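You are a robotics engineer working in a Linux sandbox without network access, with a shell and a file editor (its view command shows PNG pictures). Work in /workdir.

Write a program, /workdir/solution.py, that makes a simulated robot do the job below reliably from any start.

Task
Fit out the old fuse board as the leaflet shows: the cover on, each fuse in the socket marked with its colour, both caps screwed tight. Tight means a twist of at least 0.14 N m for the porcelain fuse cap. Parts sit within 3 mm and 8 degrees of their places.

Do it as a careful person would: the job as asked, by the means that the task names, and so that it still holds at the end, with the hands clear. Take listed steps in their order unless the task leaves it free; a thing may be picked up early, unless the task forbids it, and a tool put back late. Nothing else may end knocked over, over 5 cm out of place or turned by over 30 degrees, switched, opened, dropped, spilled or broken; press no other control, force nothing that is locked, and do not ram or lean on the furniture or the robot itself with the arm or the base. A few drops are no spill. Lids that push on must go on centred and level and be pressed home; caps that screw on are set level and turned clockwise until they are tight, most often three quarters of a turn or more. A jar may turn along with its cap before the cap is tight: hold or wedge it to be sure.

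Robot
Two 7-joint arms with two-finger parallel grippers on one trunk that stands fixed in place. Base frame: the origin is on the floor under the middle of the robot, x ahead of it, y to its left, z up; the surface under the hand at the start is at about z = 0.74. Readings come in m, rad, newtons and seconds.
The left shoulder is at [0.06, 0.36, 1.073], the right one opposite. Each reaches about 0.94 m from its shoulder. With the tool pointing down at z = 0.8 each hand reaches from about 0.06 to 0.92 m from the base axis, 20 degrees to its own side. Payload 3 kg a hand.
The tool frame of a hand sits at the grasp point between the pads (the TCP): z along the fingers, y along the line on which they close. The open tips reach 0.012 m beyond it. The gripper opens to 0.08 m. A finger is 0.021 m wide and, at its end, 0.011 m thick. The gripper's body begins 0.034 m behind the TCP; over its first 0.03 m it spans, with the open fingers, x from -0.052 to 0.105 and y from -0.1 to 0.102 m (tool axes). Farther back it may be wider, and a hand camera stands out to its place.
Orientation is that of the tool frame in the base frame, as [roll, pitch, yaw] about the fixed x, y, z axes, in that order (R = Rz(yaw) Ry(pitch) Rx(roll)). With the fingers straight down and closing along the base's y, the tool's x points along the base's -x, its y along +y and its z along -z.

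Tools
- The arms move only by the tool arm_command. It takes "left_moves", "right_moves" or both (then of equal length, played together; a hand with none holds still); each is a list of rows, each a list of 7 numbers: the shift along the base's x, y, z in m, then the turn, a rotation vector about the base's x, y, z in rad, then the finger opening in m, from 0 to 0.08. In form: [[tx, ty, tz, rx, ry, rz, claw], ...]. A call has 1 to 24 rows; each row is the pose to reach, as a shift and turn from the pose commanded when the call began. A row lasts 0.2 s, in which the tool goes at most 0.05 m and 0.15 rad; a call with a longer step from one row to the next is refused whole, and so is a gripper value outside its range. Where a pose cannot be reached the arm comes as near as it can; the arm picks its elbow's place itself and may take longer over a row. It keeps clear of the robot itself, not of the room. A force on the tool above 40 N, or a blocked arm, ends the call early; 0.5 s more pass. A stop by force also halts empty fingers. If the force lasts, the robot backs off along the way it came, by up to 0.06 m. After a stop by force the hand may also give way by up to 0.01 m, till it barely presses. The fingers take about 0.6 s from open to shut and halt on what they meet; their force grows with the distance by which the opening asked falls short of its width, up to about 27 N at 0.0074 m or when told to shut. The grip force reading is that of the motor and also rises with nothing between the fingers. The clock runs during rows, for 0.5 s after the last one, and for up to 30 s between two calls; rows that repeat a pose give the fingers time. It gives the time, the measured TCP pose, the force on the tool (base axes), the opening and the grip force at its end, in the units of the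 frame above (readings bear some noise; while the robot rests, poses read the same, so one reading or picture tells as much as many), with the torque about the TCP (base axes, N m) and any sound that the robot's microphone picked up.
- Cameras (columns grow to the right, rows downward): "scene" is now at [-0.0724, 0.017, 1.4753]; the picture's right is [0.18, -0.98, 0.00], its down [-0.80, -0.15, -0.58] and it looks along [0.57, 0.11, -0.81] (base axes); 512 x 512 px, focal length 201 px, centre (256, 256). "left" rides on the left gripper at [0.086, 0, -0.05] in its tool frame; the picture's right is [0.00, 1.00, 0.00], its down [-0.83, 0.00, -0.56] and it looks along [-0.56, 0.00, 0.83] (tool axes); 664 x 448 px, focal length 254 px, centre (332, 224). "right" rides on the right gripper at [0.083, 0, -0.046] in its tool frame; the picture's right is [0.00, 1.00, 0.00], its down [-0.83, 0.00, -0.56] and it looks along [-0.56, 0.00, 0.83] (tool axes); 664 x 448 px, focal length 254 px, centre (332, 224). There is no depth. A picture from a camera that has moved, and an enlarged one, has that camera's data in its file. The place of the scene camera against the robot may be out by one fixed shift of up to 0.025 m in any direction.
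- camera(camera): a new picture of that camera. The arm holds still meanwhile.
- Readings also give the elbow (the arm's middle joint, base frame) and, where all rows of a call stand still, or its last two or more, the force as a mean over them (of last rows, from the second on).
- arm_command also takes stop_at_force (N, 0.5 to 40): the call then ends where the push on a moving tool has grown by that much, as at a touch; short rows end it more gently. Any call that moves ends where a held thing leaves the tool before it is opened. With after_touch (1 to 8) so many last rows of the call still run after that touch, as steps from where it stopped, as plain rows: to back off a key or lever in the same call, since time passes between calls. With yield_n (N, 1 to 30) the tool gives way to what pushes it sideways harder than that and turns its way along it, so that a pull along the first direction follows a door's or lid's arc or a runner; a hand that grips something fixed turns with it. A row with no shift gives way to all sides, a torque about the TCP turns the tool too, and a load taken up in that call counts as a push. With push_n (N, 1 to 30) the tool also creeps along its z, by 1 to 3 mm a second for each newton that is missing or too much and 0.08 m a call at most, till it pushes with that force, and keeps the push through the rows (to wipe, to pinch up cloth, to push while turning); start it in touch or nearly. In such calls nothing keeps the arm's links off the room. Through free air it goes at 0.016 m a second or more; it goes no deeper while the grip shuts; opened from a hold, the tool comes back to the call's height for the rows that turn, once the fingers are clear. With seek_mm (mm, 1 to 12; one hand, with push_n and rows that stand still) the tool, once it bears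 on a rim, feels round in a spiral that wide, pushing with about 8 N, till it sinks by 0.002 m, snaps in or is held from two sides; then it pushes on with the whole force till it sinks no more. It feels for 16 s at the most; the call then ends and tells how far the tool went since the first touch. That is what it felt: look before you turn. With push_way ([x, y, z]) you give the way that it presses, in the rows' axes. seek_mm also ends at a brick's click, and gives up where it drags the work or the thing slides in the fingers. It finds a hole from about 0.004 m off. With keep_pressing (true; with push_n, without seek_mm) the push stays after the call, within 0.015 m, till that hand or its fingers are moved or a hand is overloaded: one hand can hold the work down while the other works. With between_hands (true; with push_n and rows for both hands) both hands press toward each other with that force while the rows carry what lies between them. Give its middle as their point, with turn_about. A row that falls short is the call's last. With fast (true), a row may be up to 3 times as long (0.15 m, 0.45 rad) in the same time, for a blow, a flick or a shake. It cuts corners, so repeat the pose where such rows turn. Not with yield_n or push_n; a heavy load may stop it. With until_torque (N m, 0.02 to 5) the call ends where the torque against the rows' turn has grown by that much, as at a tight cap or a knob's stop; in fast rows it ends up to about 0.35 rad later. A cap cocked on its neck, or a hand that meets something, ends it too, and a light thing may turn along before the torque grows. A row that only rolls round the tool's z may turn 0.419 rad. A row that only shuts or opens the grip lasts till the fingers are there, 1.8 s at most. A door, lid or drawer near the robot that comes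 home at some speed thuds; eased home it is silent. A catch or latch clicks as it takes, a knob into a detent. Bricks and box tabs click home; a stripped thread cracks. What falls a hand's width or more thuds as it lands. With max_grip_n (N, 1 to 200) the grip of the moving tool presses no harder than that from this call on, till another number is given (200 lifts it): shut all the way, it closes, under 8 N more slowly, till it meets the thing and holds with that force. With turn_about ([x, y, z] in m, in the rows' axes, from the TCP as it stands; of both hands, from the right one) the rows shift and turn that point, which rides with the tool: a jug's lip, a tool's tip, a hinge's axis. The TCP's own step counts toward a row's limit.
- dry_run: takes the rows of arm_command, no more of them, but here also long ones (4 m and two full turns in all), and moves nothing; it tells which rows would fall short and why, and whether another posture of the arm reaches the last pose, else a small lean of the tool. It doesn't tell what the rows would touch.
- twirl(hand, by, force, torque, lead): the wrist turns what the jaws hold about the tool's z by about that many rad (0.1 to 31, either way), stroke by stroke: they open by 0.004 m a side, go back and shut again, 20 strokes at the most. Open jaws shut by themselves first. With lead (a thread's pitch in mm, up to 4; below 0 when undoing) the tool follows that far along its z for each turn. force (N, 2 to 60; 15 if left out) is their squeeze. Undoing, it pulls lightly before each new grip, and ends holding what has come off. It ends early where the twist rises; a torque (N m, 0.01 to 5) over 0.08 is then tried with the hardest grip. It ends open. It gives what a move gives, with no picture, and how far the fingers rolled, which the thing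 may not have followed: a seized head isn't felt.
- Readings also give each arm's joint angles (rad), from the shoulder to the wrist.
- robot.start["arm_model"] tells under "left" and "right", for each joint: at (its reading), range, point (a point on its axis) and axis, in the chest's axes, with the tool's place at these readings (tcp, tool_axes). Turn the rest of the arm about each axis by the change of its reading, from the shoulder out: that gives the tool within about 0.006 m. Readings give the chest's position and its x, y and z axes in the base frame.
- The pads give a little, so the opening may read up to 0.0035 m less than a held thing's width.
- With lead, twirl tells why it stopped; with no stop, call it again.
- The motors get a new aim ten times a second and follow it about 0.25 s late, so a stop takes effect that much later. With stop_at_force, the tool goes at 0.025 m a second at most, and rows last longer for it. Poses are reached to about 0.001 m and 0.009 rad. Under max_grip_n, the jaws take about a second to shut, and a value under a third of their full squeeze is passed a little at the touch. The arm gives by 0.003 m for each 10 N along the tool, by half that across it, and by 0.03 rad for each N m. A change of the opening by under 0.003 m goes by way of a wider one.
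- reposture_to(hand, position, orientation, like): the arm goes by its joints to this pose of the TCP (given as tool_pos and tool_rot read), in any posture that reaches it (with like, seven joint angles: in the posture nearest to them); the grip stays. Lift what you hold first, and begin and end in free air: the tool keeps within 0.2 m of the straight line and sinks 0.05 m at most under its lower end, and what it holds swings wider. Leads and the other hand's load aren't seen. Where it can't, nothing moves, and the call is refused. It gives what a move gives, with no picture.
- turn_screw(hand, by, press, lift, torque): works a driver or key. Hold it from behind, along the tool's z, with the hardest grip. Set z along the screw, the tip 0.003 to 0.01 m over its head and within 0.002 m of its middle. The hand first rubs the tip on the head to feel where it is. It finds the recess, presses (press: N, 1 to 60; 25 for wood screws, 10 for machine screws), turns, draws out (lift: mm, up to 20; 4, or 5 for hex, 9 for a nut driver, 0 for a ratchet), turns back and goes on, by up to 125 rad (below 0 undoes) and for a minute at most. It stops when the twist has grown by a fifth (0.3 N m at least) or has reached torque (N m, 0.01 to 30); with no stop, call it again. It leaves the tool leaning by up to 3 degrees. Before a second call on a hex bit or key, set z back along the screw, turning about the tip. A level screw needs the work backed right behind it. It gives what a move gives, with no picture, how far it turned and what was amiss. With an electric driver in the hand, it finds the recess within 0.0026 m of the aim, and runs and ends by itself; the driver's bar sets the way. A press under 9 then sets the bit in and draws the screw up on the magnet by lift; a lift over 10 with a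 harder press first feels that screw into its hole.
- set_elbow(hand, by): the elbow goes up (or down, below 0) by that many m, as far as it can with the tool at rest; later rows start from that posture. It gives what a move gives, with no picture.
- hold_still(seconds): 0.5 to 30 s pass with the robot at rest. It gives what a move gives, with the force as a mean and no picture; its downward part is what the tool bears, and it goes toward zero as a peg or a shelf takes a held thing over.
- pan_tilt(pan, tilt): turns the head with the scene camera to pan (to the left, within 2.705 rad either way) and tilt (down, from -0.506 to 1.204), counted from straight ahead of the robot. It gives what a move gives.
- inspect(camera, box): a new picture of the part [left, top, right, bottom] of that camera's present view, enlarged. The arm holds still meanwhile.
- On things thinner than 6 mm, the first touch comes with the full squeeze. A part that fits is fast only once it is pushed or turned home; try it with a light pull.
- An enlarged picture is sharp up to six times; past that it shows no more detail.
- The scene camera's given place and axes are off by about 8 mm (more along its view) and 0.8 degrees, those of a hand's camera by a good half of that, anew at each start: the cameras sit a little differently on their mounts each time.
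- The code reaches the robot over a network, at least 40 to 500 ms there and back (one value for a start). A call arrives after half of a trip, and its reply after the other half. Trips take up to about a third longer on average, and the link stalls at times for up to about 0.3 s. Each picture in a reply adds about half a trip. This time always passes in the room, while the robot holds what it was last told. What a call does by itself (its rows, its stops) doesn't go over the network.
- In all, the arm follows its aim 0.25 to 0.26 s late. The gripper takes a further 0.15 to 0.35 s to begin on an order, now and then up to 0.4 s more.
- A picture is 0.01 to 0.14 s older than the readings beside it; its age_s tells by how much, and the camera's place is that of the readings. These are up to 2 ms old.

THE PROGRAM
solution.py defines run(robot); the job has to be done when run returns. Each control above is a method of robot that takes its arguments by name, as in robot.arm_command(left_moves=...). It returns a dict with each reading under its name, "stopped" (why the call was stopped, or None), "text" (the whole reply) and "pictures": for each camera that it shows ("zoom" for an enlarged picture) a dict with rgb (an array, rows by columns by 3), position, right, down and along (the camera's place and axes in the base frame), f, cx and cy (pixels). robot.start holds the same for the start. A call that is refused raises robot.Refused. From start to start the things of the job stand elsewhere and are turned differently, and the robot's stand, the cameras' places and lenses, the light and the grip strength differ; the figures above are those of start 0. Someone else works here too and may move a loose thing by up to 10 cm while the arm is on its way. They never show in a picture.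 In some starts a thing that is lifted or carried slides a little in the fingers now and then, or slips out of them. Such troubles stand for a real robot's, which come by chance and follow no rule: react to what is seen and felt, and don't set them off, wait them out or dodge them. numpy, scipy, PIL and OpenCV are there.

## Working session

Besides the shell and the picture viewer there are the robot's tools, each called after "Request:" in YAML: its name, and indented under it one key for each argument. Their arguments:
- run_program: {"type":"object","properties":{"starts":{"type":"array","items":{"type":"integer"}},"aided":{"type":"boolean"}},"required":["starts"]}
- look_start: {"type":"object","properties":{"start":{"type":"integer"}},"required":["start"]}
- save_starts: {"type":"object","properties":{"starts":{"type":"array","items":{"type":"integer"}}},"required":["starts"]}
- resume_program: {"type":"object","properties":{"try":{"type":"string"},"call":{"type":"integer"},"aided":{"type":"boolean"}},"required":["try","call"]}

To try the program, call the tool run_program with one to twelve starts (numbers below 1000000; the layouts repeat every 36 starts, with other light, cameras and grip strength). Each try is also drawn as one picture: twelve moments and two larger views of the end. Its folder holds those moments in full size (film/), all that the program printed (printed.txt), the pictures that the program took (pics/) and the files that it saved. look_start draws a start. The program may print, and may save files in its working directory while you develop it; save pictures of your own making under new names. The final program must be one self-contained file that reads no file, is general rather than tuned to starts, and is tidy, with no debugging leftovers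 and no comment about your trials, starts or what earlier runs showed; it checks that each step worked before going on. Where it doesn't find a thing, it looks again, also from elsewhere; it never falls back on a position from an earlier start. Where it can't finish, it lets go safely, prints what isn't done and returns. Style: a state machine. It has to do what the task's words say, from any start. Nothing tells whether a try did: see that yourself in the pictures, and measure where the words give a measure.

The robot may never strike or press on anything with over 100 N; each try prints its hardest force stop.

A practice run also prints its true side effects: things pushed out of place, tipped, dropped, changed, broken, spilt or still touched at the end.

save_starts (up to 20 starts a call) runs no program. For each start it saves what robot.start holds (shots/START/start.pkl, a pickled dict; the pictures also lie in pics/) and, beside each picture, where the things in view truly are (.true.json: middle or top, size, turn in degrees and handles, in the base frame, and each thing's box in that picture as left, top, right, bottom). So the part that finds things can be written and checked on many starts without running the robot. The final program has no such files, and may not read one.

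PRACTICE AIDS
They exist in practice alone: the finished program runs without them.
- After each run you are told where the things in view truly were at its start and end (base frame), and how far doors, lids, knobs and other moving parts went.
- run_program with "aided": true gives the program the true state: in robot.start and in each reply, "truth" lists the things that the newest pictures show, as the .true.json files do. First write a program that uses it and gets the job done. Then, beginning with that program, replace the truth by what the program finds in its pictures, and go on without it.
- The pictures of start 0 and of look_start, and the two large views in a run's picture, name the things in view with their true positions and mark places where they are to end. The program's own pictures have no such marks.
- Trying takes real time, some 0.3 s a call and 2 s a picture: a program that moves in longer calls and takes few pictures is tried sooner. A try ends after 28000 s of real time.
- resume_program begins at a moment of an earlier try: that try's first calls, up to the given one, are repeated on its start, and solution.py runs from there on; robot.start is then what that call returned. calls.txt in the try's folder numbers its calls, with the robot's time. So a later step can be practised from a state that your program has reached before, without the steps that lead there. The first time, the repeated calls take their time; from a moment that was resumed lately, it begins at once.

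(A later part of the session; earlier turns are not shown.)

```bash
cd /workdir && ls && wc -l src/*.py && cat src/g_job.py
```

```text
bak
body.py
build.sh
crop.py
dbg.py
devlib.py
e1.py
e2.py
e3.py
ed.py
geo1.py
geo2.py
geo3.py
lay.py
lg.sh
m17r.npy
main.py
mont.py
ov.py
pics
plot6.py
runs
shapefit.py
shots
sim.py
solution.py
src
start0
stat0.py
stat1.py
t1.py
t10.py
t11.py
t2.py
t3.py
t4.py
t5.py
t6.py
t7.py
t8.py
t9.py
tl.py
tr.py
  164 src/a_shapes.py
  204 src/b_vision.py
  111 src/c_detect.py
   78 src/d_scene.py
  211 src/e_arm.py
   81 src/f_plan.py
  466 src/g_job.py
 1315 total


# ---------------------------------------------------------------- the job

STEPS = ("cover", None), ("green fuse", "green"), ("red fuse", "red"), ("cap", "green"), ("cap", "red")
LOOKOUTS = np.array([(x, y, TABLE) for x, y in
                     ((0.6, -0.2), (0.5, 0.15), (0.8, 0.0), (0.8, -0.35), (0.45, -0.55), (0.35, -0.2))])
PATIENCE = 12  # setbacks in one step
IN_HAND = np.array([0.003, 0.001, 0.004, 0.01, 0.06, 0.01])
IN_PLACE = np.array([0.002, 0.002, 0.005, 0.03, 0.03, 0])


class Job:
    """A state machine: each state is a method that returns the next. A Setback leads to recover."""

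    def __init__(self, robot):
        self.robot = robot
        readings = dict(robot.start)
        self.arms = [Arm(robot, side, readings) for side in ("right", "left")]
        self.first_views = [arm.first_view for arm in self.arms]
        self.scene = None
        self.steps = list(STEPS)
        self.grips = grips(self.kind)
        self.plan = None
        self.in_hand = None  # the pose of the held part in the tool's axes
        self.on_board = False  # the step's part may be in its place
        self.proud = 0.0  # how far over its seat it was last seen
        self.tight = False
        self.setbacks = 0
        self.given_up = False

    def run(self):
        state = self.find_board
        while state:
            try:
                state = state()
            except (Setback, self.robot.Refused) as trouble:
                print(f"Setback in {state.__name__}: {trouble}")
                self.setbacks += 1
                state = None if state == self.finish else self.finish if self.given_up else self.recover
            if self.setbacks > PATIENCE and not self.given_up:
                state = self.give_up

    # -- states

    def find_board(self):
        self.rise(self.arms[0])
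        self.rest(self.arms[1])
        for view in chain(self.first_views, map(self.look_at, LOOKOUTS)):
            boards = detect(view, "board")
            if boards and boards[0].score > SURE:
                self.scene = Scene(boards[0])
                return self.survey
        raise Setback("the board is nowhere to be seen")

    def survey(self):
        """Look at the board from three sides and from close by: take stock, and fit the camera's mount."""
        arm, scene = self.arm, self.scene
        views, self.first_views, sights = self.first_views, [], []
        for roll in (-1.0, 0.0, 1.0):
            views.append(self.look_at(scene.board.at + 0.03 * UP, roll))
            sights.append(arm.look(scene.board.points))
        self.fit_mount(sights, 0.015)
        scene.survey(views)
        for roll in (1.7, 0.6):
            pose = arm.within_reach(pointing_down(scene.board.at + 0.14 * UP, arm.bearing(scene.board.at) + roll))
            if arm.clearance(pose, scene.obstacles(), arm.opening) > 0.01:
                self.travel(pose)
                sights.append(arm.look())
        self.fit_mount(sights, 0.006)
        arm.calibrated = True
        return self.choose

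    def choose(self):
        """Settle which part comes next, which arm takes it, and how."""
        parts = self.candidates()
        if not parts:
            return self.search
        part = parts[0]
        self.plan = self.best_plan(part, [None])
        if not self.plan and (spots := self.handy_spots(part)):
            self.plan = self.best_plan(part, spots[:6])
        if not self.plan:
            part.kind, part.score = "other", FAINT
            raise Setback(f"there is no way to take the {self.kind} where it stands")
        if self.plan.arm is not self.arm:
            self.rest(self.arm)
            self.arm = self.plan.arm
        return self.approach if self.arm.calibrated else self.survey

    def search(self):
        """Look round the table for the step's part."""
        for spot in [self.scene.board.at, *LOOKOUTS]:
            view = self.look_at(spot)
            self.scene.follow_board(view)
            self.scene.note(view)
            if self.candidates():
                return self.choose
        raise Setback(f"the {self.kind} is nowhere to be seen")

    def approach(self):
        """Go over the part and see whether all is still as planned."""
        plan, scene = self.plan, self.scene
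        self.arm.opening = plan.grip.opening
        self.travel(backed(plan.pick, HOVER))
        view = self.arm.look()
        if plan.part in scene.loose:
            scene.loose.remove(plan.part)
        scene.follow_board(view)
        scene.note(view)
        found = [part for part in self.candidates() if distance(part.at, plan.part.at) < 0.01]
        if not found:
            raise Setback(f"the {self.kind} is not where it was seen")
        plan.part = fit(found[0], [view], self.slack, 0.003)
        if plan.part.score < self.part.likeness:
            plan.part.kind, plan.part.score = "other", SURE
            raise Setback(f"this is no {self.kind}")
        _, plan.pick = best_pose(self.arm, self.kind, plan.part.pose, plan.grip.hold, scene.obstacles(plan.part),
                                 plan.grip.opening)
        if plan.pick is None:
            raise Setback("something is in the hand's way")
        return self.grasp

    def grasp(self):
        """Go down round the part, look once more, shut the fingers and lift."""
        arm, plan, part = self.arm, self.plan, self.plan.part
        hold = inverse(part.pose) @ plan.pick
        plan.grip.cost += 0.2  # if this comes to nothing, another grip gets its turn
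        self.reach_down(plan.pick)
        fit(part, [arm.look(part.points)], self.slack, 0.003)
        if part.score < GLIMPSED or distance((part.pose @ hold)[:3, 3], plan.pick[:3, 3]) > 0.005:
            raise Setback(f"the {self.kind} is not between the fingers")
        arm.creep(part.pose @ hold)
        self.in_hand = inverse(hold)
        self.in_hand[::2, 3] = (inverse(arm.pose) @ part.pose)[::2, 3]
        self.scene.loose.remove(part)
        arm.grip(0)
        self.check_hold()
        arm.go(raised(arm.pose, 0.01), arm.within_reach(raised(arm.pose, HOVER)))
        return self.carry

    def carry(self):
        """Bring the part over its place, and measure both it and the board there."""
        arm, scene = self.arm, self.scene
        self.check_hold()
        above = LONGEST_SLIDE + STEP + (self.part.entry if self.plan.spot is None else 0)
        goal = self.goal
        self.travel(raised(self.tool_for(goal), above))
        if self.plan.spot is not None:
            return self.put_down
        self.on_board = True
        if not scene.follow_board(self.look_past_part()):
            raise Setback("the board is not where it was")
        if distance(self.goal[:3, 3], goal[:3, 3]) > 0.01:
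            return self.carry
        self.measure_hold()
        return self.insert

    def set_aside(self):
        """Find a free spot for the held part."""
        obstacles = self.scene.obstacles()
        for where in self.handy_spots(self.plan.part):
            if best_pose(self.arm, self.kind, where, inverse(self.in_hand), obstacles, self.plan.grip.opening)[0] < 2:
                self.plan.spot, self.on_board = where, False
                return self.carry
        raise Setback(f"there is no room to put the {self.kind} down")

    def put_down(self):
        """Stand the part on the table, to take it anew from there."""
        self.measure_hold()
        self.arm.sink(raised(self.tool_for(self.goal), -0.002), 3 * STEP)
        self.scene.loose.append(self.held)
        self.let_go(self.plan.grip.opening)
        return self.finish if self.given_up else self.choose

    def insert(self):
        """Lower the part into its place; where it catches, feel for the way in."""
        arm = self.arm
        home = self.tool_for(self.goal)
        deepest = home[2, 3] + (THREAD_DEPTH if self.kind == "cap" else 0)
        limit = deepest - 0.003
        if self.kind != "cover":  # the fingers stop short of the socket's rim
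            limit = max(limit, TABLE + RIM_TOP * MM - lowest(home, FINGER_BOXES) + 0.002)
            deepest = max(deepest, limit)
        arm.sink(raised(home, limit - home[2, 3]), home[2, 3] + self.part.entry + 2 * STEP - limit)
        self.check_hold()
        if arm.height > deepest + 0.0025:
            self.feel_in()
        if arm.height > deepest + 0.005:
            arm.go(raised(arm.pose, 0.03))
            raise Setback(f"the {self.kind} did not go in")
        self.let_go(self.plan.grip.opening)
        return self.check

    def check(self):
        """See from two sides how the part sits, and what it still needs."""
        views = []
        for roll in (0.4, 1.8):
            self.travel(self.over_seat(HOVER, roll))
            views.append(self.arm.look())
        if not self.scene.follow_board(*views):
            raise Setback("the board is not where it was")
        part = self.seen_in_place(views)
        self.on_board = part is not None
        if not part:
            raise Setback(f"the {self.kind} is not in its place")
        self.proud = part.at[2] - self.seat_pose[2, 3]
        if self.proud < 0.002 and (self.tight or self.kind != "cap"):
            return self.next_step
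        self.setbacks += 1
        return self.tighten if self.kind == "cap" and self.proud < THREAD_DEPTH + 0.002 else self.seat

    def seat(self):
        """Take hold again, higher up, and work the part home."""
        self.arm.opening = opening = self.part.width + SPARE_OPENING
        pose = self.over_seat(self.proud, 1.8)
        if self.kind == "cover":
            pose = raised(self.tool_for(self.seat_pose, holding_at(self.part.tips_home)), self.proud)
        self.reach_down(pose)
        self.arm.creep(pose)
        self.arm.grip(0)
        self.feel_in()
        self.let_go(opening)
        return self.check

    def tighten(self):
        """Screw the cap down stroke by stroke, slowly near its end, until its twist rises."""
        arm = self.arm
        arm.opening = opening = self.part.width + 0.01
        proud, first_roll = self.proud, min(FIRST_ROLL, arm.last_roll - 0.3)
        self.reach_down(self.over_seat(proud, first_roll))
        while proud > -THREAD_PITCH:
            arm.creep(self.over_seat(max(proud, 0), first_roll))
            arm.grip(0)
            step = 0.3 if proud > THREAD_PITCH * STROKE / (2 * np.pi) + 0.001 else 0.125
            if arm.screw(STROKE, step, THREAD_PITCH * (proud > 0), until_torque=0.12) and self.twist_home():
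                self.tight = True
                break
            turned = first_roll - arm.roll
            proud -= THREAD_PITCH * max(turned, 1) / (2 * np.pi)
            arm.grip(opening)
            arm.screw(-turned, 0.4)
        self.let_go(opening)
        return self.check

    def next_step(self):
        kind, label = self.steps.pop(0)
        self.scene.fitted[label] = kind
        self.scene.reshape_board()
        self.plan, self.on_board, self.tight, self.setbacks = None, False, False, 0
        if not self.steps:
            return self.finish
        self.grips = grips(self.kind)
        return self.choose

    def recover(self):
        """After a setback: get clear, look from above at the place where it happened, and go on from what is seen."""
        place = self.arm.pose[:3, 3] * (1, 1, 0) + TABLE * UP
        if not self.holding:
            self.let_go(max(self.arm.opening, 0.04))
        if not self.scene:
            return self.find_board
        view = self.look_at(place)
        self.scene.follow_board(view)
        if not self.arm.calibrated:
            return self.survey
        self.scene.note(view)
        if self.holding:
            self.plan.setbacks += 1
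            return self.carry if self.plan.setbacks < 2 else self.set_aside
        return self.check if self.on_board else self.choose

    def give_up(self):
        self.given_up = True
        return self.set_aside if self.holding else self.finish

    def finish(self):
        """Get the hand clear, and tell how the job stands."""
        left = ", ".join(f"{kind} ({label} socket)" if label else kind for kind, label in self.steps)
        print(f"Not done: {left}" if left else "The board is fitted out.")
        if self.holding:
            self.arm.go(raised(self.arm.pose, TABLE - self.held.points[:, 2].min()), stop_at_force=TOUCH)
        self.let_go(max(self.arm.opening, 0.04))
        self.rise(self.arm)
        return None

    # -- the step at hand

    @property
    def kind(self):
        return self.steps[0][0]

    @property
    def part(self):
        return PARTS[self.kind]

    @property
    def slack(self):
        return FLAT * (1, 1, 1, 1, 1, self.kind == "cover")

    @property
    def seat_pose(self):
        return self.scene.place_on_board(self.steps[0][1], self.part.seat)

    @property
    def goal(self):
        return self.seat_pose if self.plan.spot is None else self.plan.spot

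    @property
    def held(self):
        return Thing(self.kind, self.arm.pose @ self.in_hand, SURE)

    @property
    def holding(self):
        return self.in_hand is not None and abs(self.arm.gap - self.plan.grip.width + 0.001) < 0.004

    def candidates(self):
        return sorted((thing for thing in self.scene.loose if thing.kind == self.kind), key=lambda thing: -thing.score)

    # -- planning

    def best_plan(self, part, spots):
        """The cheapest way to bring a part to the board (spot None) or to one of these spots."""
        obstacles, best = self.scene.obstacles(part), None
        for arm, grip in product(self.arms, sorted(self.grips, key=lambda grip: grip.cost)):
            cost = grip.cost + 0.5 * (arm is not self.arm)
            if (best and cost > best.cost) or (spots[0] is None and not grip.fits):
                continue
            pick_cost, pick = best_pose(arm, self.kind, part.pose, grip.hold, obstacles, grip.opening)
            for spot in spots if pick is not None else ():
                where = self.seat_pose if spot is None else spot
                total = cost + pick_cost + best_pose(arm, self.kind, where, grip.hold, obstacles,
                                                     None if spot is None else grip.opening)[0]
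                if total < (best.cost if best else np.inf):
                    best = Plan(total, arm, part, grip, pick, spot)
        return best

    def handy_spots(self, part):
        """Poses on the free table, near the board, from which the part could be fitted with the plainest grip."""
        obstacles, grip, found = self.scene.obstacles(part), self.grips[0], []
        arm = min(self.arms, key=lambda arm: distance(arm.shoulder, self.scene.board.at))
        for spot in self.scene.free_spots(part.radius, part)[:150:3]:
            where = frame(spot, rotvec(part.pose))
            cost = best_pose(arm, self.kind, where, grip.hold, obstacles, grip.opening)[0]
            found.append((cost + distance(spot, self.scene.board.at) + distance(spot, part.at), where))
        return [where for cost, where in sorted(found, key=lambda entry: entry[0]) if cost < np.inf]

    def tool_for(self, goal, hold=None):
        """The tool pose that has the part at this goal."""
        hold = inverse(self.in_hand) if hold is None else hold
        pose = best_pose(self.arm, self.kind, goal, hold, self.scene.obstacles())[1]
        if pose is None:
            raise Setback(f"the {self.kind} cannot be brought to its place as it is held")
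        return pose

    def over_seat(self, height, roll):
        """The tool pose with this roll, upright and this high over where it would hold the seated part."""
        return self.arm.join(np.r_[self.arm.split(raised(self.seat_pose @ holding_at(self.part.tips_home), height))[:6], roll])

    # -- looking

    def look_at(self, spot, roll=0.0):
        self.rise(self.arm)
        if not self.holding:
            self.arm.opening = 0.08
        self.arm.go(self.arm.viewpoint(spot, roll))
        return self.look_past_part()

    def look_past_part(self):
        view = self.arm.look()
        if self.holding:
            view.hide(self.held.points)
        return view

    def fit_mount(self, sights, within):
        """Fit the board and the camera's mount to several pictures at once."""
        for share in (1, 0.4):
            fit(self.scene.board, sights, FLAT, within * share, mount_slack=np.repeat((0.004, 0.006), 3))
        if self.scene.board.score < SURE:
            self.arm.mount[:] = 0
            raise Setback("the pictures of the board do not agree")

    def measure_hold(self):
        """Find the part in the fingers, where it may have slid down or swung round."""
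        tool, held = self.arm.pose, self.held
        view = self.arm.look(np.vstack([held.points, held.points - LONGEST_SLIDE * UP]))
        for swings in ((0,), (0.2, -0.2), (0.45, -0.45, 0.7, -0.7)):
            tries = [fit(Thing(self.kind, raised(tool @ frame(turn=(0, angle, 0)) @ self.in_hand, -slide)),
                         [view], IN_HAND, 0.003, tool, self.scene.board)
                     for angle, slide in product(swings, np.linspace(0, LONGEST_SLIDE, 6))]
            best = max(tries, key=lambda thing: thing.score - 10 * distance(thing.at, held.at))
            if best.score > FAINT:
                self.in_hand = inverse(tool) @ best.pose
                return

    def seen_in_place(self, views):
        """The step's part as the pictures show it on the board, or None."""
        shape = SHAPES["cover"][:1] if self.kind == "cover" else None
        tries = [fit(Thing(self.kind, raised(self.seat_pose, proud), shape=shape,
                           hidden_below=-1 if shape else RIM_TOP * MM - self.part.seat - proud + 0.001),
                     views, IN_PLACE, 0.004, behind=self.scene.board) for proud in np.arange(5) * 0.004]
        best = max(tries, key=lambda thing: thing.score)
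        return best if best.score > FAINT else None

    # -- moving

    def rise(self, arm):
        if arm.height < OVER_ALL - 0.01:
            arm.go(arm.within_reach(raised(arm.pose, OVER_ALL - arm.height)))

    def rest(self, arm):
        self.rise(arm)
        arm.go(arm.resting)

    def travel(self, goal):
        """Move to a pose by the lowest route that keeps clear of all things."""
        arm, obstacles = self.arm, self.scene.obstacles()
        start = arm.pose
        load = None if self.in_hand is None else Thing(self.kind, self.in_hand).points
        routes = [[goal]] + [[arm.within_reach(raised(pose, max(0, height - pose[2, 3]))) for pose in (start, goal)]
                             + [goal] for height in (0.89, 0.96, OVER_ALL)]

        def risk(route):
            gaps = np.array([arm.clearance(pose, obstacles, max(arm.opening, arm.gap), load)
                             for pose in arm.path([start, *route], 0.015)])
            return (np.maximum(1 - gaps / ROOMY, 0) ** 3 + 0.005).sum()

        if arm.go(*min(routes, key=risk)):
            raise Setback("the arm did not get to its pose")

    def reach_down(self, pose):
        """Bring the open fingers down along their length, to a last step from the pose."""
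        self.travel(backed(pose, HOVER))
        if self.arm.go(backed(pose, STEP), stop_at_force=TOUCH):
            raise Setback("the fingers did not get down")

    def feel_in(self):
        self.arm.rows([np.zeros(6)] * 4, push_n=6, seek_mm=3, push_way=[0, 0, -1])

    def twist_home(self):
        """Turn on by small steps while measuring the twist; tells whether it got high enough."""
        twists = []
        for _ in range(12):
            self.arm.screw(0.04, 0.04)
            twists.append(self.arm.twist)
            self.arm.grip(0)
            twists.append(self.arm.twist)
            if np.mean(twists[-4:]) > TIGHT_TWIST and len(twists) >= 4:
                return True
        return False

    def let_go(self, opening):
        """Open the fingers and draw them back."""
        self.in_hand = None
        self.arm.grip(opening)
        if self.arm.height < 0.87:
            self.arm.go(backed(self.arm.pose, HOVER), pace=0.5)

    def check_hold(self):
        if not self.holding:
            raise Setback(f"the {self.kind} is not in the fingers")


def run(robot):
    Job(robot).run()
```

```bash
cd /workdir && cat src/e_arm.py src/f_plan.py
```

```text
# ---------------------------------------------------------------- moving

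ROW_SHIFT, ROW_TURN, MAX_ROWS = 0.045, 0.14, 24
TOUCH, STEP = 4, 0.004  # the force that counts as a touch, and the length of a careful step
OVER_ALL = 1.05  # a height of the TCP at which the hand clears the leaflets
# The hand as boxes (low and high corner, tool axes, y >= 0); the fingers' y counts from the pad's face.
FINGER_BOXES = np.array([[(-11, 0, -9), (11, 12, 12)], [(-11, 2, -34), (11, 25, -9)]]) * MM
BODY_BOXES = np.array([[(-31, 0, -105), (31, 103, -34)], [(-53, 0, -90), (0, 22, -38)],
                       [(0, 0, -80), (106, 22, -34)], [(-52, 0, -270), (52, 52, -105)]]) * MM


def step_between(start, end):
    return np.r_[end[:3, 3] - start[:3, 3], rotvec(end @ inverse(start))]


def lowest(pose, boxes):
    """The height of these boxes' lowest corner over the TCP."""
    up = np.array([pose[2, 0], -abs(pose[2, 1]), pose[2, 2]])
    return (boxes.mean(1) @ up - np.ptp(boxes, axis=1) / 2 @ np.abs(up)).min()


class Arm:
    """One arm with its hand and camera. readings, the robot's latest, is shared with the other arm."""

    def __init__(self, robot, side, readings):
        self.robot, self.side, self.readings = robot, side, readings
        model = robot.start["arm_model"][side]
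        self.shoulder = np.add(readings["chest position"], np.array(model["point"][0]) @ readings["chest axes"])
        self.last_joint_range = low, high = model["range"][6]
        self.mid_roll, self.half_roll = -(low + high) / 2, (high - low) / 2
        self.resting = pointing_down(self.shoulder + (0.17, 0.19 * np.sign(self.shoulder[1]), 0.03), 0.0)
        self.opening = 0.08
        self.mount = np.zeros(6)
        self.calibrated = False
        self.first_view = View(robot.start["pictures"][side], self.pose, self.gap, self.mount)
        self.camera = inverse(self.pose) @ self.first_view.given

    @property
    def pose(self):
        turn = Rotation.from_euler("xyz", self.readings[f"{self.side}_tool_rot"])
        return frame(self.readings[f"{self.side}_tool_pos"], turn.as_rotvec())

    @property
    def gap(self):
        return self.readings[f"{self.side}_opening"]

    @property
    def twist(self):
        return self.readings[f"{self.side}_ft_torque"][2]

    @property
    def height(self):
        return self.pose[2, 3]

    @property
    def roll(self):
        return self.split(self.pose)[6]

    @property
    def last_roll(self):
        """The anticlockwise end of the roll in the arm's present posture."""
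        return self.roll + self.readings[f"{self.side}_joint angles"][6] - self.last_joint_range[0]

    # -- what the arm can reach, and what it would touch

    def bearing(self, point):
        return np.arctan2(point[1] - self.shoulder[1], point[0] - self.shoulder[0])

    def split(self, pose):
        """A tool pose as bearing and distance from the shoulder, height, lean, and roll from mid range."""
        at, lean = pose[:3, 3], swing(-UP, pose[:3, 2])
        ahead = -(frame(turn=-lean) @ pose)[:3, 0]
        roll = wrap(np.arctan2(ahead[1], ahead[0]) - self.bearing(at) - self.mid_roll)
        return np.r_[self.bearing(at), distance(at[:2], self.shoulder[:2]), at[2], lean, roll]

    def join(self, values):
        bearing, out, height, *lean, roll = values
        at = *(self.shoulder[:2] + out * np.array([np.cos(bearing), np.sin(bearing)])), height
        return frame(at, lean) @ pointing_down((0, 0, 0), bearing + self.mid_roll + roll)

    def wrist(self, pose):
        along = pose[:3, 2]
        flange = pose[:3, 3] - 0.207 * along
        out = flange - self.shoulder
        return flange - 0.088 * unit(out - (out @ along) * along)

    def overreach(self, pose):
        """By how much the pose is too far from the shoulder, and too near (scaled down, for wider margins)."""
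        wrist = self.wrist(pose) - self.shoulder
        length = np.linalg.norm(wrist)
        return length - 0.711, 0.4 * max(0.185 - length, 0.13 - np.linalg.norm(wrist[:2]))

    def within_reach(self, pose):
        """The pose, moved level to or from the shoulder as far as the arm asks."""
        outward = unit((pose[:3, 3] - self.shoulder) * (1, 1, 0))
        for _ in range(60):
            far, near = self.overreach(pose)
            if max(far, near) < -0.02:
                break
            pose = frame(0.01 * np.sign(near - far) * outward) @ pose
        return pose

    def clearance(self, pose, points, opening=None, load=None):
        """The least distance of hand and forearm from these points; below 0 if they would touch the table.

        The fingers count if their opening is given, and so does a load (its points in the tool's axes)."""
        boxes = BODY_BOXES if opening is None else np.vstack([BODY_BOXES, FINGER_BOXES + (0, opening / 2, 0)])
        if pose[2, 3] + lowest(pose, boxes) < TABLE + 0.002:
            return -1.0
        if load is not None:
            boxes = np.vstack([boxes, [(load.min(0), load.max(0))]])
        points = points[((points - pose[:3, 3]) ** 2).sum(1) < 0.16]
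        local = apply(inverse(pose), points)
        local[:, 1] = np.abs(local[:, 1])
        outside = np.maximum(np.abs(local[:, None] - boxes.mean(1)) - np.ptp(boxes, axis=1) / 2, 0)
        wrist = self.wrist(pose)
        forearm = wrist + np.outer((0, 0.1, 0.2), unit(self.shoulder - wrist))
        return min(np.sqrt((outside ** 2).sum(-1).min(initial=1)),
                   np.sqrt(((points[:, None] - forearm) ** 2).sum(-1).min(initial=1)) - 0.085)

    def path(self, poses, step):
        """Close poses from the first of these through the others, round the shoulder and within the wrist's range."""
        found = []
        for start, end in zip(map(self.split, poses), map(self.split, poses[1:])):
            length = np.linalg.norm((end - start) * (max(start[1], end[1]), 1, 1, 0.25, 0.25, 0.25, 0.25))
            found += map(self.join, np.linspace(start, end, int(length / step) + 2)[1:])
        return found

    def viewpoint(self, target, roll=0.0):
        """A tool pose over all things from which the camera faces the target, or as nearly as the arm can."""
        poses = []
        for tilt in (-0.2, 0.0, 0.2, 0.4):
            pose = pointing_down((0, 0, OVER_ALL), self.bearing(target) + roll, tilt)
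            camera = pose @ self.camera
            seen = camera[:3, 3] + camera[:3, 2] * (target[2] - camera[2, 3]) / camera[2, 2]
            poses.append(frame(target - seen) @ pose)
        return self.within_reach(min(poses, key=lambda pose: max(*self.overreach(pose), -0.03)))

    # -- commands

    def call(self, control, **arguments):
        reply = getattr(self.robot, control)(**arguments)
        self.readings.update(reply)
        return reply

    def rows(self, rows, **options):
        """Play rows of shift and turn; tells whether the call was stopped."""
        moves = [[*map(float, row), float(self.opening)] for row in rows]
        return bool(self.call("arm_command", **{f"{self.side}_moves": moves}, **options)["stopped"])

    def go(self, *poses, pace=1.0, **options):
        """Move through these poses; tells whether the move was stopped or fell short."""
        ahead = self.path([self.pose, *poses], 0.005)
        while ahead:
            start, rows = self.pose, [np.zeros(6)]
            steps = [step_between(start, pose) for pose in ahead]
            for done, step in enumerate(steps, 1):
                following = (steps[done] if done < len(steps) else np.inf) - rows[-1]
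                if np.linalg.norm(following[:3]) > ROW_SHIFT * pace or np.linalg.norm(following[3:]) > ROW_TURN:
                    rows.append(step)
                    if len(rows) > MAX_ROWS or np.linalg.norm(step[3:]) > 2.9:
                        break
            if self.rows(rows[1:], **options) or self.way_to(ahead[done - 1]) is None:
                return True
            ahead = ahead[done:]
        return False

    def way_to(self, pose):
        """The shift and turn to a pose that the tool should be at or near; None if it is not."""
        step = step_between(self.pose, pose)
        return step if np.linalg.norm(step[:3]) < 0.015 and np.linalg.norm(step[3:]) < 0.12 else None

    def creep(self, pose):
        """Go slowly to a near pose; tells whether something was touched.

        The joints stick on tiny nudges, so a miss is best made up for during a step of a few millimetres."""
        step = self.way_to(pose)
        if step is None:
            raise Setback("the arm fell short of its pose")
        count = int(np.linalg.norm(step[:3]) / 0.0015) + 1
        return self.rows(np.linspace(0 * step, step, count + 1)[1:], stop_at_force=TOUCH)

    def sink(self, pose, height):
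        """Come down on a pose from this height over it, step by step, until a touch."""
        if not self.go(raised(pose, height), stop_at_force=TOUCH):
            any(self.creep(raised(pose, left)) for left in np.linspace(height, 0, int(height / STEP) + 1)[1:])

    def screw(self, angle, step, lead=0.0, **options):
        """Turn clockwise (back, below 0) in rows of this step, sinking by lead per turn; tells whether stopped."""
        angles = np.linspace(0, angle, int(np.ceil(abs(angle) / step)) + 1)[1:]
        return self.rows([(0, 0, -lead * a / (2 * np.pi), 0, 0, -a) for a in angles], **options)

    def grip(self, opening):
        self.opening = opening
        self.rows([np.zeros(6)])

    def look(self, zoom_on=None):
        """A new picture: the whole view, or enlarged so that it just holds these points."""
        if zoom_on is None:
            picture = self.robot.camera(camera=self.side)["pictures"][self.side]
        else:
            whole = self.first_view
            pixels = whole.project(apply(whole.tool @ inverse(self.pose), zoom_on))
            size = np.array(whole.rgb.shape[1::-1])
            half = size / 2 * np.clip((np.ptp(pixels, axis=0) / size).max() * 1.2, 0.25, 1)
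            middle = np.clip((pixels.min(0) + pixels.max(0)) / 2, half, size - half)
            box = [int(value) for value in (*(middle - half), *(middle + half))]
            picture = self.robot.inspect(camera=self.side, box=box)["pictures"]["zoom"]
        return View(picture, self.pose, self.gap, self.mount)


# ---------------------------------------------------------------- the parts and how to hold them

@dataclass(frozen=True)
class Part:
    width: float  # between the pads
    tips: float  # height of the finger tips over its foot, to carry it
    tips_home: float  # the same, to press or screw it home
    seat: float  # height of its foot over the table when it is home
    entry: float  # height of its foot over the seat where it first comes near the board's parts
    spins: int  # how many turns about its axis are tried; each leaves it looking the same
    likeness: float = SURE  # the least match score, seen from close by


FUSE = Part(0.0215, 0.029, 0.035, 0.029, 0.034, 24)
PARTS = {"cover": Part(0.054, 0.014, 0.014, 0.021, 0.042, 2, FAINT), "green fuse": FUSE, "red fuse": FUSE,
         "cap": Part(0.034, 0.007, 0.013, 0.0525, 0.027, 24)}
THREAD_DEPTH, THREAD_PITCH, TIGHT_TWIST = 0.0085, 0.0036, 0.19
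FIRST_ROLL, STROKE = 2.4, 2.5  # the wrist screws in the part of its range that keeps the camera off the trunk
HOVER, SPARE_OPENING, ROOMY, LONGEST_SLIDE = 0.06, 0.014, 0.025, 0.02


@dataclass(eq=False)
class Grip:
    hold: np.ndarray  # the tool's pose in the part's axes
    width: float
    cost: float
    fits: bool = True  # False: the fingers are where the board will be

    @property
    def opening(self):
        return self.width + SPARE_OPENING


@dataclass(eq=False)
class Plan:
    cost: float
    arm: Arm
    part: Thing
    grip: Grip
    pick: np.ndarray
    spot: np.ndarray  # where the part is to be put down on the way; None if it goes straight to the board
    setbacks: int = 0  # since the part was gripped


def holding_at(tips, tilt=0.0, offset=0.0, yaw=0.0):
    """A hold that has the lowest corner of the fingers at this height over the part's foot."""
    hold = spin(yaw) @ pointing_down((offset, 0, 0), 0, tilt)
    return raised(hold, tips - lowest(hold, FINGER_BOXES))


def grips(kind):
    """The ways to hold a part."""
    part = PARTS[kind]
    tilts = 0, 0.2, -0.2, 0.3, -0.3, 0.4, -0.4, 0.5, -0.5, 0.6, 0.75
    offsets = (0, 0.025, -0.025, 0.045, -0.045) if kind == "cover" else (0,)
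    found = [Grip(holding_at(part.tips, tilt, offset), part.width, 1.5 * abs(tilt) + 10 * abs(offset))
             for tilt, offset in product(tilts, offsets)]
    if kind == "cover":  # through the holes: by the bridge between them, or by an end
        found += [Grip(frame((along, 0, 0)) @ holding_at(0.019, tilt, 0, np.pi / 2), width, cost + abs(tilt), False)
                  for tilt in tilts for along, width, cost in ((0, 0.0225, 1), (0.056, 0.011, 1.4), (-0.056, 0.011, 1.4))]
        found.append(Grip(holding_at(0.023, 0.8, 0.005, np.pi / 2), 0.0225, 2, False))
    return found


def best_pose(arm, kind, where, hold, obstacles, opening=None):
    """The cost of the best tool pose that holds a part standing there, and that pose."""
    best, roll_now = (np.inf, None), arm.roll
    for angle in np.linspace(0, 2 * np.pi, PARTS[kind].spins, endpoint=False):
        pose = where @ spin(angle) @ hold
        roll = arm.split(pose)[6]
        strain = max(*arm.overreach(pose), *arm.overreach(raised(pose, 0.04)))
        cost = 0.06 * abs(roll) + 0.03 * abs(roll - roll_now) + 25 * max(0, strain + 0.015)
        cost += 3 * max(0, 0.22 - distance((pose @ arm.camera)[:2, 3], arm.shoulder[:2]))
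        if cost < best[0] and strain < 0 and abs(roll) < arm.half_roll - 0.3:
            gap = min(arm.clearance(backed(pose, back), obstacles, opening) for back in (0, HOVER / 2, HOVER))
            cost += max(0, 1 - gap / ROOMY)
            if gap > 0.003 and cost < best[0]:
                best = cost, pose
    return best
```

Request:
run_program:
  starts: [18,20,15,10,5,17,0,34,7,16]

```text
start 18: the program ran to its end; ended at 425 s after 271 calls; force stops 0; side effects: none; picture: runs/022_start18/film.png
truly, at the start (base frame, m): slate fuse board middle [0.689, -0.07, 0.771], turned -44.0 degrees; two-hole fuse cover middle [0.929, -0.18, 0.758], turned 100.0 degrees; red bottle fuse middle [0.518, -0.06, 0.765], turned -13.0 degrees; green bottle fuse middle [0.823, -0.016, 0.765], turned 178.0 degrees; porcelain fuse cap middle [0.55, 0.113, 0.756], turned 174.0 degrees; porcelain fuse cap middle [0.591, 0.056, 0.756], turned -47.0 degrees; blue bottle fuse middle [0.484, 0.053, 0.771], turned 135.0 degrees; wooden fuse stand middle [0.484, 0.053, 0.753], turned -45.0 degrees; fuse board leaflet middle [0.818, 0.239, 0.873], turned -40.0 degrees
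truly, at the end (base frame, m): slate fuse board middle [0.688, -0.071, 0.771], turned -45.0 degrees; two-hole fuse cover middle [0.7, -0.061, 0.779], turned 135.0 degrees; red bottle fuse middle [0.722, -0.082, 0.794], turned 16.0 degrees; green bottle fuse middle [0.678, -0.039, 0.794], turned 56.0 degrees; porcelain fuse cap middle [0.678, -0.038, 0.809], turned -23.0 degrees; porcelain fuse cap middle [0.722, -0.082, 0.809], turned 81.0 degrees; blue bottle fuse middle [0.484, 0.053, 0.771], turned 135.0 degrees; fuse board leaflet middle [0.818, 0.239, 0.873], turned -40.0 degrees; wooden fuse stand middle [0.484, 0.053, 0.753], turned -45.0 degrees
The board is fitted out.

start 20: the program ran to its end; ended at 414 s after 240 calls; force stops 0; side effects: none; picture: runs/022_start20/film.png
truly, at the start (base frame, m): slate fuse board middle [0.652, -0.024, 0.771], turned 161.0 degrees; two-hole fuse cover middle [0.9, -0.115, 0.758], turned 134.0 degrees; red bottle fuse middle [0.404, 0.038, 0.765], turned 153.0 degrees; green bottle fuse middle [0.519, 0.319, 0.765], turned -67.0 degrees; porcelain fuse cap middle [0.509, 0.07, 0.756], turned -131.0 degrees; porcelain fuse cap middle [0.726, 0.115, 0.756], turned -95.0 degrees; fuse board leaflet middle [0.774, 0.284, 0.873], turned -49.0 degrees; blue bottle fuse middle [0.414, 0.124, 0.771], turned 135.0 degrees; wooden fuse stand middle [0.414, 0.124, 0.753], turned -45.0 degrees
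truly, at the end (base frame, m): slate fuse board middle [0.652, -0.024, 0.771], turned 161.0 degrees; two-hole fuse cover middle [0.647, -0.039, 0.779], turned 162.0 degrees; red bottle fuse middle [0.618, -0.029, 0.794], turned 166.0 degrees; green bottle fuse middle [0.676, -0.048, 0.794], turned -54.0 degrees; porcelain fuse cap middle [0.676, -0.049, 0.817], turned -119.0 degrees; porcelain fuse cap middle [0.726, 0.115, 0.756], turned -95.0 degrees; blue bottle fuse middle [0.414, 0.124, 0.771], turned 135.0 degrees; fuse board leaflet middle [0.774, 0.284, 0.873], turned -49.0 degrees; wooden fuse stand middle [0.414, 0.124, 0.753], turned -45.0 degrees
Setback in approach: the cover is not where it was seen
Setback in grasp: the cover is not between the fingers
Setback in grasp: the cover is not between the fingers
Setback in tighten: the arm did not get to its pose
Setback in tighten: the arm did not get to its pose
Setback in tighten: the arm did not get to its pose
Setback in tighten: the arm did not get to its pose
Setback in tighten: the arm did not get to its pose
Setback in tighten: the arm did not get to its pose
Not done: cap (green socket), cap (red socket)

start 15: the program ran to its end; ended at 549 s after 325 calls; force stops 0; side effects: none; picture: runs/022_start15/film.png
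truly, at the start (base frame, m): slate fuse board middle [0.662, -0.05, 0.771], turned 75.0 degrees; two-hole fuse cover middle [0.91, -0.115, 0.758], turned -131.0 degrees; red bottle fuse middle [0.253, 0.107, 0.765], turned 72.0 degrees; green bottle fuse middle [0.488, 0.13, 0.765], turned 94.0 degrees; porcelain fuse cap middle [0.533, 0.161, 0.756], turned -122.0 degrees; porcelain fuse cap middle [0.681, -0.268, 0.756], turned 161.0 degrees; fuse board leaflet middle [0.769, 0.22, 0.873], turned -55.0 degrees; blue bottle fuse middle [0.414, 0.053, 0.771], turned 135.0 degrees; wooden fuse stand middle [0.414, 0.053, 0.753], turned -45.0 degrees
truly, at the end (base frame, m): slate fuse board middle [0.66, -0.05, 0.771], turned 75.0 degrees; two-hole fuse cover middle [0.644, -0.046, 0.779], turned -105.0 degrees; red bottle fuse middle [0.653, -0.016, 0.794], turned 24.0 degrees; green bottle fuse middle [0.636, -0.076, 0.794], turned -48.0 degrees; porcelain fuse cap middle [0.653, -0.015, 0.809], turned 48.0 degrees; porcelain fuse cap middle [0.636, -0.075, 0.809], turned 7.0 degrees; fuse board leaflet middle [0.769, 0.22, 0.873], turned -55.0 degrees; blue bottle fuse middle [0.414, 0.053, 0.771], turned 135.0 degrees; wooden fuse stand middle [0.414, 0.053, 0.753], turned -45.0 degrees
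Setback in grasp: the cover is not between the fingers
Setback in grasp: the cover is not between the fingers
Setback in grasp: the cover is not between the fingers
Setback in grasp: the cover is not between the fingers
Setback in grasp: the cover is not between the fingers
Setback in approach: the cover is not where it was seen
Setback in grasp: the cover is not between the fingers
Setback in grasp: the cover is not between the fingers
The board is fitted out.

start 10: the program ran to its end; ended at 434 s after 273 calls; force stops 0; side effects: none; picture: runs/022_start10/film.png
truly, at the start (base frame, m): slate fuse board middle [0.443, -0.633, 0.771], turned -94.0 degrees; two-hole fuse cover middle [0.298, -0.548, 0.758], turned -117.0 degrees; red bottle fuse middle [0.246, -0.344, 0.765], turned -145.0 degrees; green bottle fuse middle [0.336, -0.394, 0.765], turned 75.0 degrees; porcelain fuse cap middle [0.42, -0.27, 0.756], turned 71.0 degrees; porcelain fuse cap middle [0.439, -0.482, 0.756], turned 85.0 degrees; blue bottle fuse middle [0.33, -0.205, 0.771], turned 90.0 degrees; wooden fuse stand middle [0.33, -0.205, 0.753], turned -90.0 degrees; fuse board leaflet middle [0.725, -0.437, 0.873], turned -103.0 degrees
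truly, at the end (base frame, m): slate fuse board middle [0.443, -0.633, 0.771], turned -94.0 degrees; two-hole fuse cover middle [0.459, -0.634, 0.779], turned -94.0 degrees; red bottle fuse middle [0.457, -0.666, 0.794], turned 43.0 degrees; green bottle fuse middle [0.461, -0.604, 0.794], turned 45.0 degrees; porcelain fuse cap middle [0.456, -0.665, 0.809], turned 179.0 degrees; porcelain fuse cap middle [0.461, -0.604, 0.809], turned 0.0 degrees; fuse board leaflet middle [0.725, -0.437, 0.873], turned -103.0 degrees; porcelain switch insert middle [0.34, -0.98, 0.764], turned -65.0 degrees
Setback in approach: the cover is not where it was seen
Setback in carry: the cover is not in the fingers
The board is fitted out.

start 5: the program ran to its end; ended at 425 s after 288 calls; force stops 0; side effects: none; picture: runs/022_start5/film.png
truly, at the start (base frame, m): slate fuse board middle [0.653, -0.14, 0.771], turned -22.0 degrees; two-hole fuse cover middle [0.915, -0.282, 0.758], turned 40.0 degrees; red bottle fuse middle [0.623, 0.133, 0.765], turned 126.0 degrees; green bottle fuse middle [0.421, 0.104, 0.765], turned 24.0 degrees; porcelain fuse cap middle [0.63, 0.059, 0.756], turned -75.0 degrees; porcelain fuse cap middle [0.744, -0.02, 0.756], turned 135.0 degrees; blue bottle fuse middle [0.484, -0.018, 0.771], turned 135.0 degrees; wooden fuse stand middle [0.484, -0.018, 0.753], turned -45.0 degrees
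truly, at the end (base frame, m): slate fuse board middle [0.652, -0.141, 0.771], turned -22.0 degrees; two-hole fuse cover middle [0.658, -0.126, 0.779], turned 158.0 degrees; red bottle fuse middle [0.687, -0.137, 0.794], turned 87.0 degrees; green bottle fuse middle [0.629, -0.115, 0.794], turned -13.0 degrees; porcelain fuse cap middle [0.629, -0.114, 0.808], turned 113.0 degrees; porcelain fuse cap middle [0.687, -0.137, 0.809], turned 73.0 degrees; fuse board leaflet middle [0.928, -0.005, 0.873], turned -48.0 degrees; blue bottle fuse middle [0.484, -0.018, 0.771], turned 135.0 degrees; wooden fuse stand middle [0.484, -0.018, 0.753], turned -45.0 degrees
Setback in grasp: the cover is not between the fingers
Setback in grasp: the cover is not between the fingers
The board is fitted out.

start 17: the program ran to its end; ended at 402 s after 271 calls; force stops 0; side effects: none; picture: runs/022_start17/film.png
truly, at the start (base frame, m): slate fuse board middle [0.541, -0.178, 0.771], turned 36.0 degrees; two-hole fuse cover middle [0.579, 0.035, 0.758], turned 85.0 degrees; red bottle fuse middle [0.535, 0.178, 0.765], turned 46.0 degrees; green bottle fuse middle [0.466, 0.102, 0.765], turned -76.0 degrees; porcelain fuse cap middle [0.439, 0.049, 0.756], turned 120.0 degrees; porcelain fuse cap middle [0.363, -0.117, 0.756], turned 146.0 degrees; blue bottle fuse middle [0.43, 0.295, 0.771], turned 90.0 degrees; wooden fuse stand middle [0.43, 0.295, 0.753], turned -90.0 degrees; fuse board leaflet middle [0.788, -0.014, 0.873], turned -93.0 degrees; porcelain switch insert middle [0.44, -0.48, 0.764], turned -65.0 degrees; knurled brass ring middle [0.57, -0.53, 0.744], turned 90.0 degrees
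truly, at the end (base frame, m): slate fuse board middle [0.54, -0.18, 0.771], turned 36.0 degrees; two-hole fuse cover middle [0.531, -0.166, 0.779], turned 36.0 degrees; red bottle fuse middle [0.555, -0.149, 0.794], turned 22.0 degrees; green bottle fuse middle [0.505, -0.185, 0.794], turned -85.0 degrees; porcelain fuse cap middle [0.556, -0.149, 0.809], turned -81.0 degrees; porcelain fuse cap middle [0.505, -0.185, 0.809], turned -48.0 degrees; fuse board leaflet middle [0.788, -0.014, 0.873], turned -93.0 degrees
Setback in approach: the cover is not where it was seen
The board is fitted out.

start 0: the program ran to its end; ended at 445 s after 277 calls; force stops 0; side effects: none; picture: runs/022_start0/film.png
truly, at the start (base frame, m): slate fuse board middle [0.603, -0.035, 0.771], turned 59.0 degrees; two-hole fuse cover middle [0.843, -0.325, 0.758], turned 37.0 degrees; red bottle fuse middle [0.588, 0.13, 0.765], turned 88.0 degrees; green bottle fuse middle [0.695, -0.154, 0.765], turned 7.0 degrees; porcelain fuse cap middle [0.659, 0.245, 0.756], turned -138.0 degrees; porcelain fuse cap middle [0.741, -0.119, 0.756], turned -88.0 degrees; blue bottle fuse middle [0.449, 0.088, 0.771], turned 135.0 degrees; wooden fuse stand middle [0.449, 0.088, 0.753], turned -45.0 degrees
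truly, at the end (base frame, m): slate fuse board middle [0.603, -0.034, 0.771], turned 59.0 degrees; two-hole fuse cover middle [0.588, -0.025, 0.779], turned 59.0 degrees; red bottle fuse middle [0.605, 0.001, 0.794], turned 42.0 degrees; green bottle fuse middle [0.573, -0.053, 0.794], turned 21.0 degrees; porcelain fuse cap middle [0.605, 0.001, 0.817], turned -155.0 degrees; porcelain fuse cap middle [0.573, -0.052, 0.809], turned 134.0 degrees; blue bottle fuse middle [0.449, 0.088, 0.771], turned 135.0 degrees; wooden fuse stand middle [0.449, 0.088, 0.753], turned -45.0 degrees; fuse board leaflet middle [0.926, 0.12, 0.873], turned -48.0 degrees
Setback in tighten: the arm did not get to its pose
Setback in tighten: the arm did not get to its pose
Setback in tighten: the arm did not get to its pose
Setback in tighten: the arm did not get to its pose
Setback in tighten: the arm did not get to its pose
Setback in tighten: the arm did not get to its pose
Not done: cap (red socket)

start 34: the program ran to its end; ended at 375 s after 278 calls; force stops 0; side effects: none; picture: runs/022_start34/film.png
truly, at the start (base frame, m): slate fuse board middle [0.672, -0.093, 0.771], turned 40.0 degrees; two-hole fuse cover middle [0.817, -0.286, 0.758], turned 55.0 degrees; red bottle fuse middle [0.363, 0.081, 0.765], turned 7.0 degrees; green bottle fuse middle [0.556, 0.003, 0.765], turned -68.0 degrees; porcelain fuse cap middle [0.593, -0.225, 0.756], turned 24.0 degrees; porcelain fuse cap middle [0.91, -0.151, 0.756], turned 16.0 degrees; blue bottle fuse middle [0.449, 0.018, 0.771], turned 135.0 degrees; wooden fuse stand middle [0.449, 0.018, 0.753], turned -45.0 degrees; fuse board leaflet middle [0.879, 0.147, 0.873], turned -48.0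 degrees
truly, at the end (base frame, m): slate fuse board middle [0.672, -0.093, 0.771], turned 40.0 degrees; two-hole fuse cover middle [0.661, -0.081, 0.779], turned 41.0 degrees; red bottle fuse middle [0.363, 0.081, 0.765], turned 7.0 degrees; green bottle fuse middle [0.637, -0.103, 0.798], turned 176.0 degrees; porcelain fuse cap middle [0.593, -0.225, 0.756], turned 24.0 degrees; porcelain fuse cap middle [0.91, -0.151, 0.756], turned 16.0 degrees; blue bottle fuse middle [0.449, 0.018, 0.771], turned 135.0 degrees; wooden fuse stand middle [0.449, 0.018, 0.753], turned -45.0 degrees
Setback in check: the green fuse is not in its place
Setback in search: the green fuse is nowhere to be seen
Setback in search: the green fuse is nowhere to be seen
Setback in search: the green fuse is nowhere to be seen
Setback in search: the green fuse is nowhere to be seen
Setback in search: the green fuse is nowhere to be seen
Setback in search: the green fuse is nowhere to be seen
Setback in search: the green fuse is nowhere to be seen
Setback in search: the green fuse is nowhere to be seen
Setback in search: the green fuse is nowhere to be seen
Setback in search: the green fuse is nowhere to be seen
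Setback in search: the green fuse is nowhere to be seen
Setback in search: the green fuse is nowhere to be seen
Not done: green fuse (green socket), red fuse (red socket), cap (green socket), cap (red socket)

start 7: the program ran to its end; ended at 409 s after 268 calls; force stops 0; side effects: none; picture: runs/022_start7/film.png
truly, at the start (base frame, m): slate fuse board middle [0.724, -0.123, 0.771], turned -103.0 degrees; two-hole fuse cover middle [0.822, -0.364, 0.758], turned -81.0 degrees; red bottle fuse middle [0.657, -0.283, 0.765], turned 146.0 degrees; green bottle fuse middle [0.568, 0.085, 0.765], turned -35.0 degrees; porcelain fuse cap middle [0.655, 0.084, 0.756], turned -140.0 degrees; porcelain fuse cap middle [0.919, -0.255, 0.756], turned -22.0 degrees; fuse board leaflet middle [0.85, 0.097, 0.873], turned -46.0 degrees; blue bottle fuse middle [0.484, -0.018, 0.771], turned 135.0 degrees; wooden fuse stand middle [0.484, -0.018, 0.753], turned -45.0 degrees
truly, at the end (base frame, m): slate fuse board middle [0.723, -0.123, 0.771], turned -103.0 degrees; two-hole fuse cover middle [0.738, -0.126, 0.779], turned -103.0 degrees; red bottle fuse middle [0.732, -0.157, 0.794], turned 74.0 degrees; green bottle fuse middle [0.747, -0.096, 0.794], turned -58.0 degrees; porcelain fuse cap middle [0.732, -0.156, 0.808], turned 53.0 degrees; porcelain fuse cap middle [0.746, -0.096, 0.809], turned 150.0 degrees; fuse board leaflet middle [0.85, 0.097, 0.873], turned -46.0 degrees; blue bottle fuse middle [0.484, -0.018, 0.771], turned 135.0 degrees; wooden fuse stand middle [0.484, -0.018, 0.753], turned -45.0 degrees
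The board is fitted out.

start 16: the program ran to its end; ended at 399 s after 254 calls; force stops 0; side effects: none; picture: runs/022_start16/film.png
truly, at the start (base frame, m): slate fuse board middle [0.435, -0.483, 0.771], turned -81.0 degrees; two-hole fuse cover middle [0.293, -0.613, 0.758], turned -102.0 degrees; red bottle fuse middle [0.349, -0.054, 0.765], turned -116.0 degrees; green bottle fuse middle [0.427, -0.333, 0.765], turned -117.0 degrees; porcelain fuse cap middle [0.408, -0.279, 0.756], turned -178.0 degrees; porcelain fuse cap middle [0.446, -0.659, 0.756], turned 121.0 degrees; blue bottle fuse middle [0.33, -0.205, 0.771], turned 90.0 degrees; wooden fuse stand middle [0.33, -0.205, 0.753], turned -90.0 degrees; fuse board leaflet middle [0.679, -0.527, 0.873], turned -93.0 degrees
truly, at the end (base frame, m): slate fuse board middle [0.432, -0.481, 0.771], turned -80.0 degrees; two-hole fuse cover middle [0.448, -0.478, 0.779], turned -80.0 degrees; red bottle fuse middle [0.453, -0.508, 0.794], turned 179.0 degrees; green bottle fuse middle [0.443, -0.448, 0.794], turned -31.0 degrees; porcelain fuse cap middle [0.454, -0.508, 0.809], turned -57.0 degrees; porcelain fuse cap middle [0.443, -0.447, 0.809], turned -59.0 degrees; fuse board leaflet middle [0.679, -0.527, 0.873], turned -93.0 degrees; blue bottle fuse middle [0.33, -0.205, 0.771], turned 90.0 degrees; wooden fuse stand middle [0.33, -0.205, 0.753], turned -90.0 degrees
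The board is fitted out.
```

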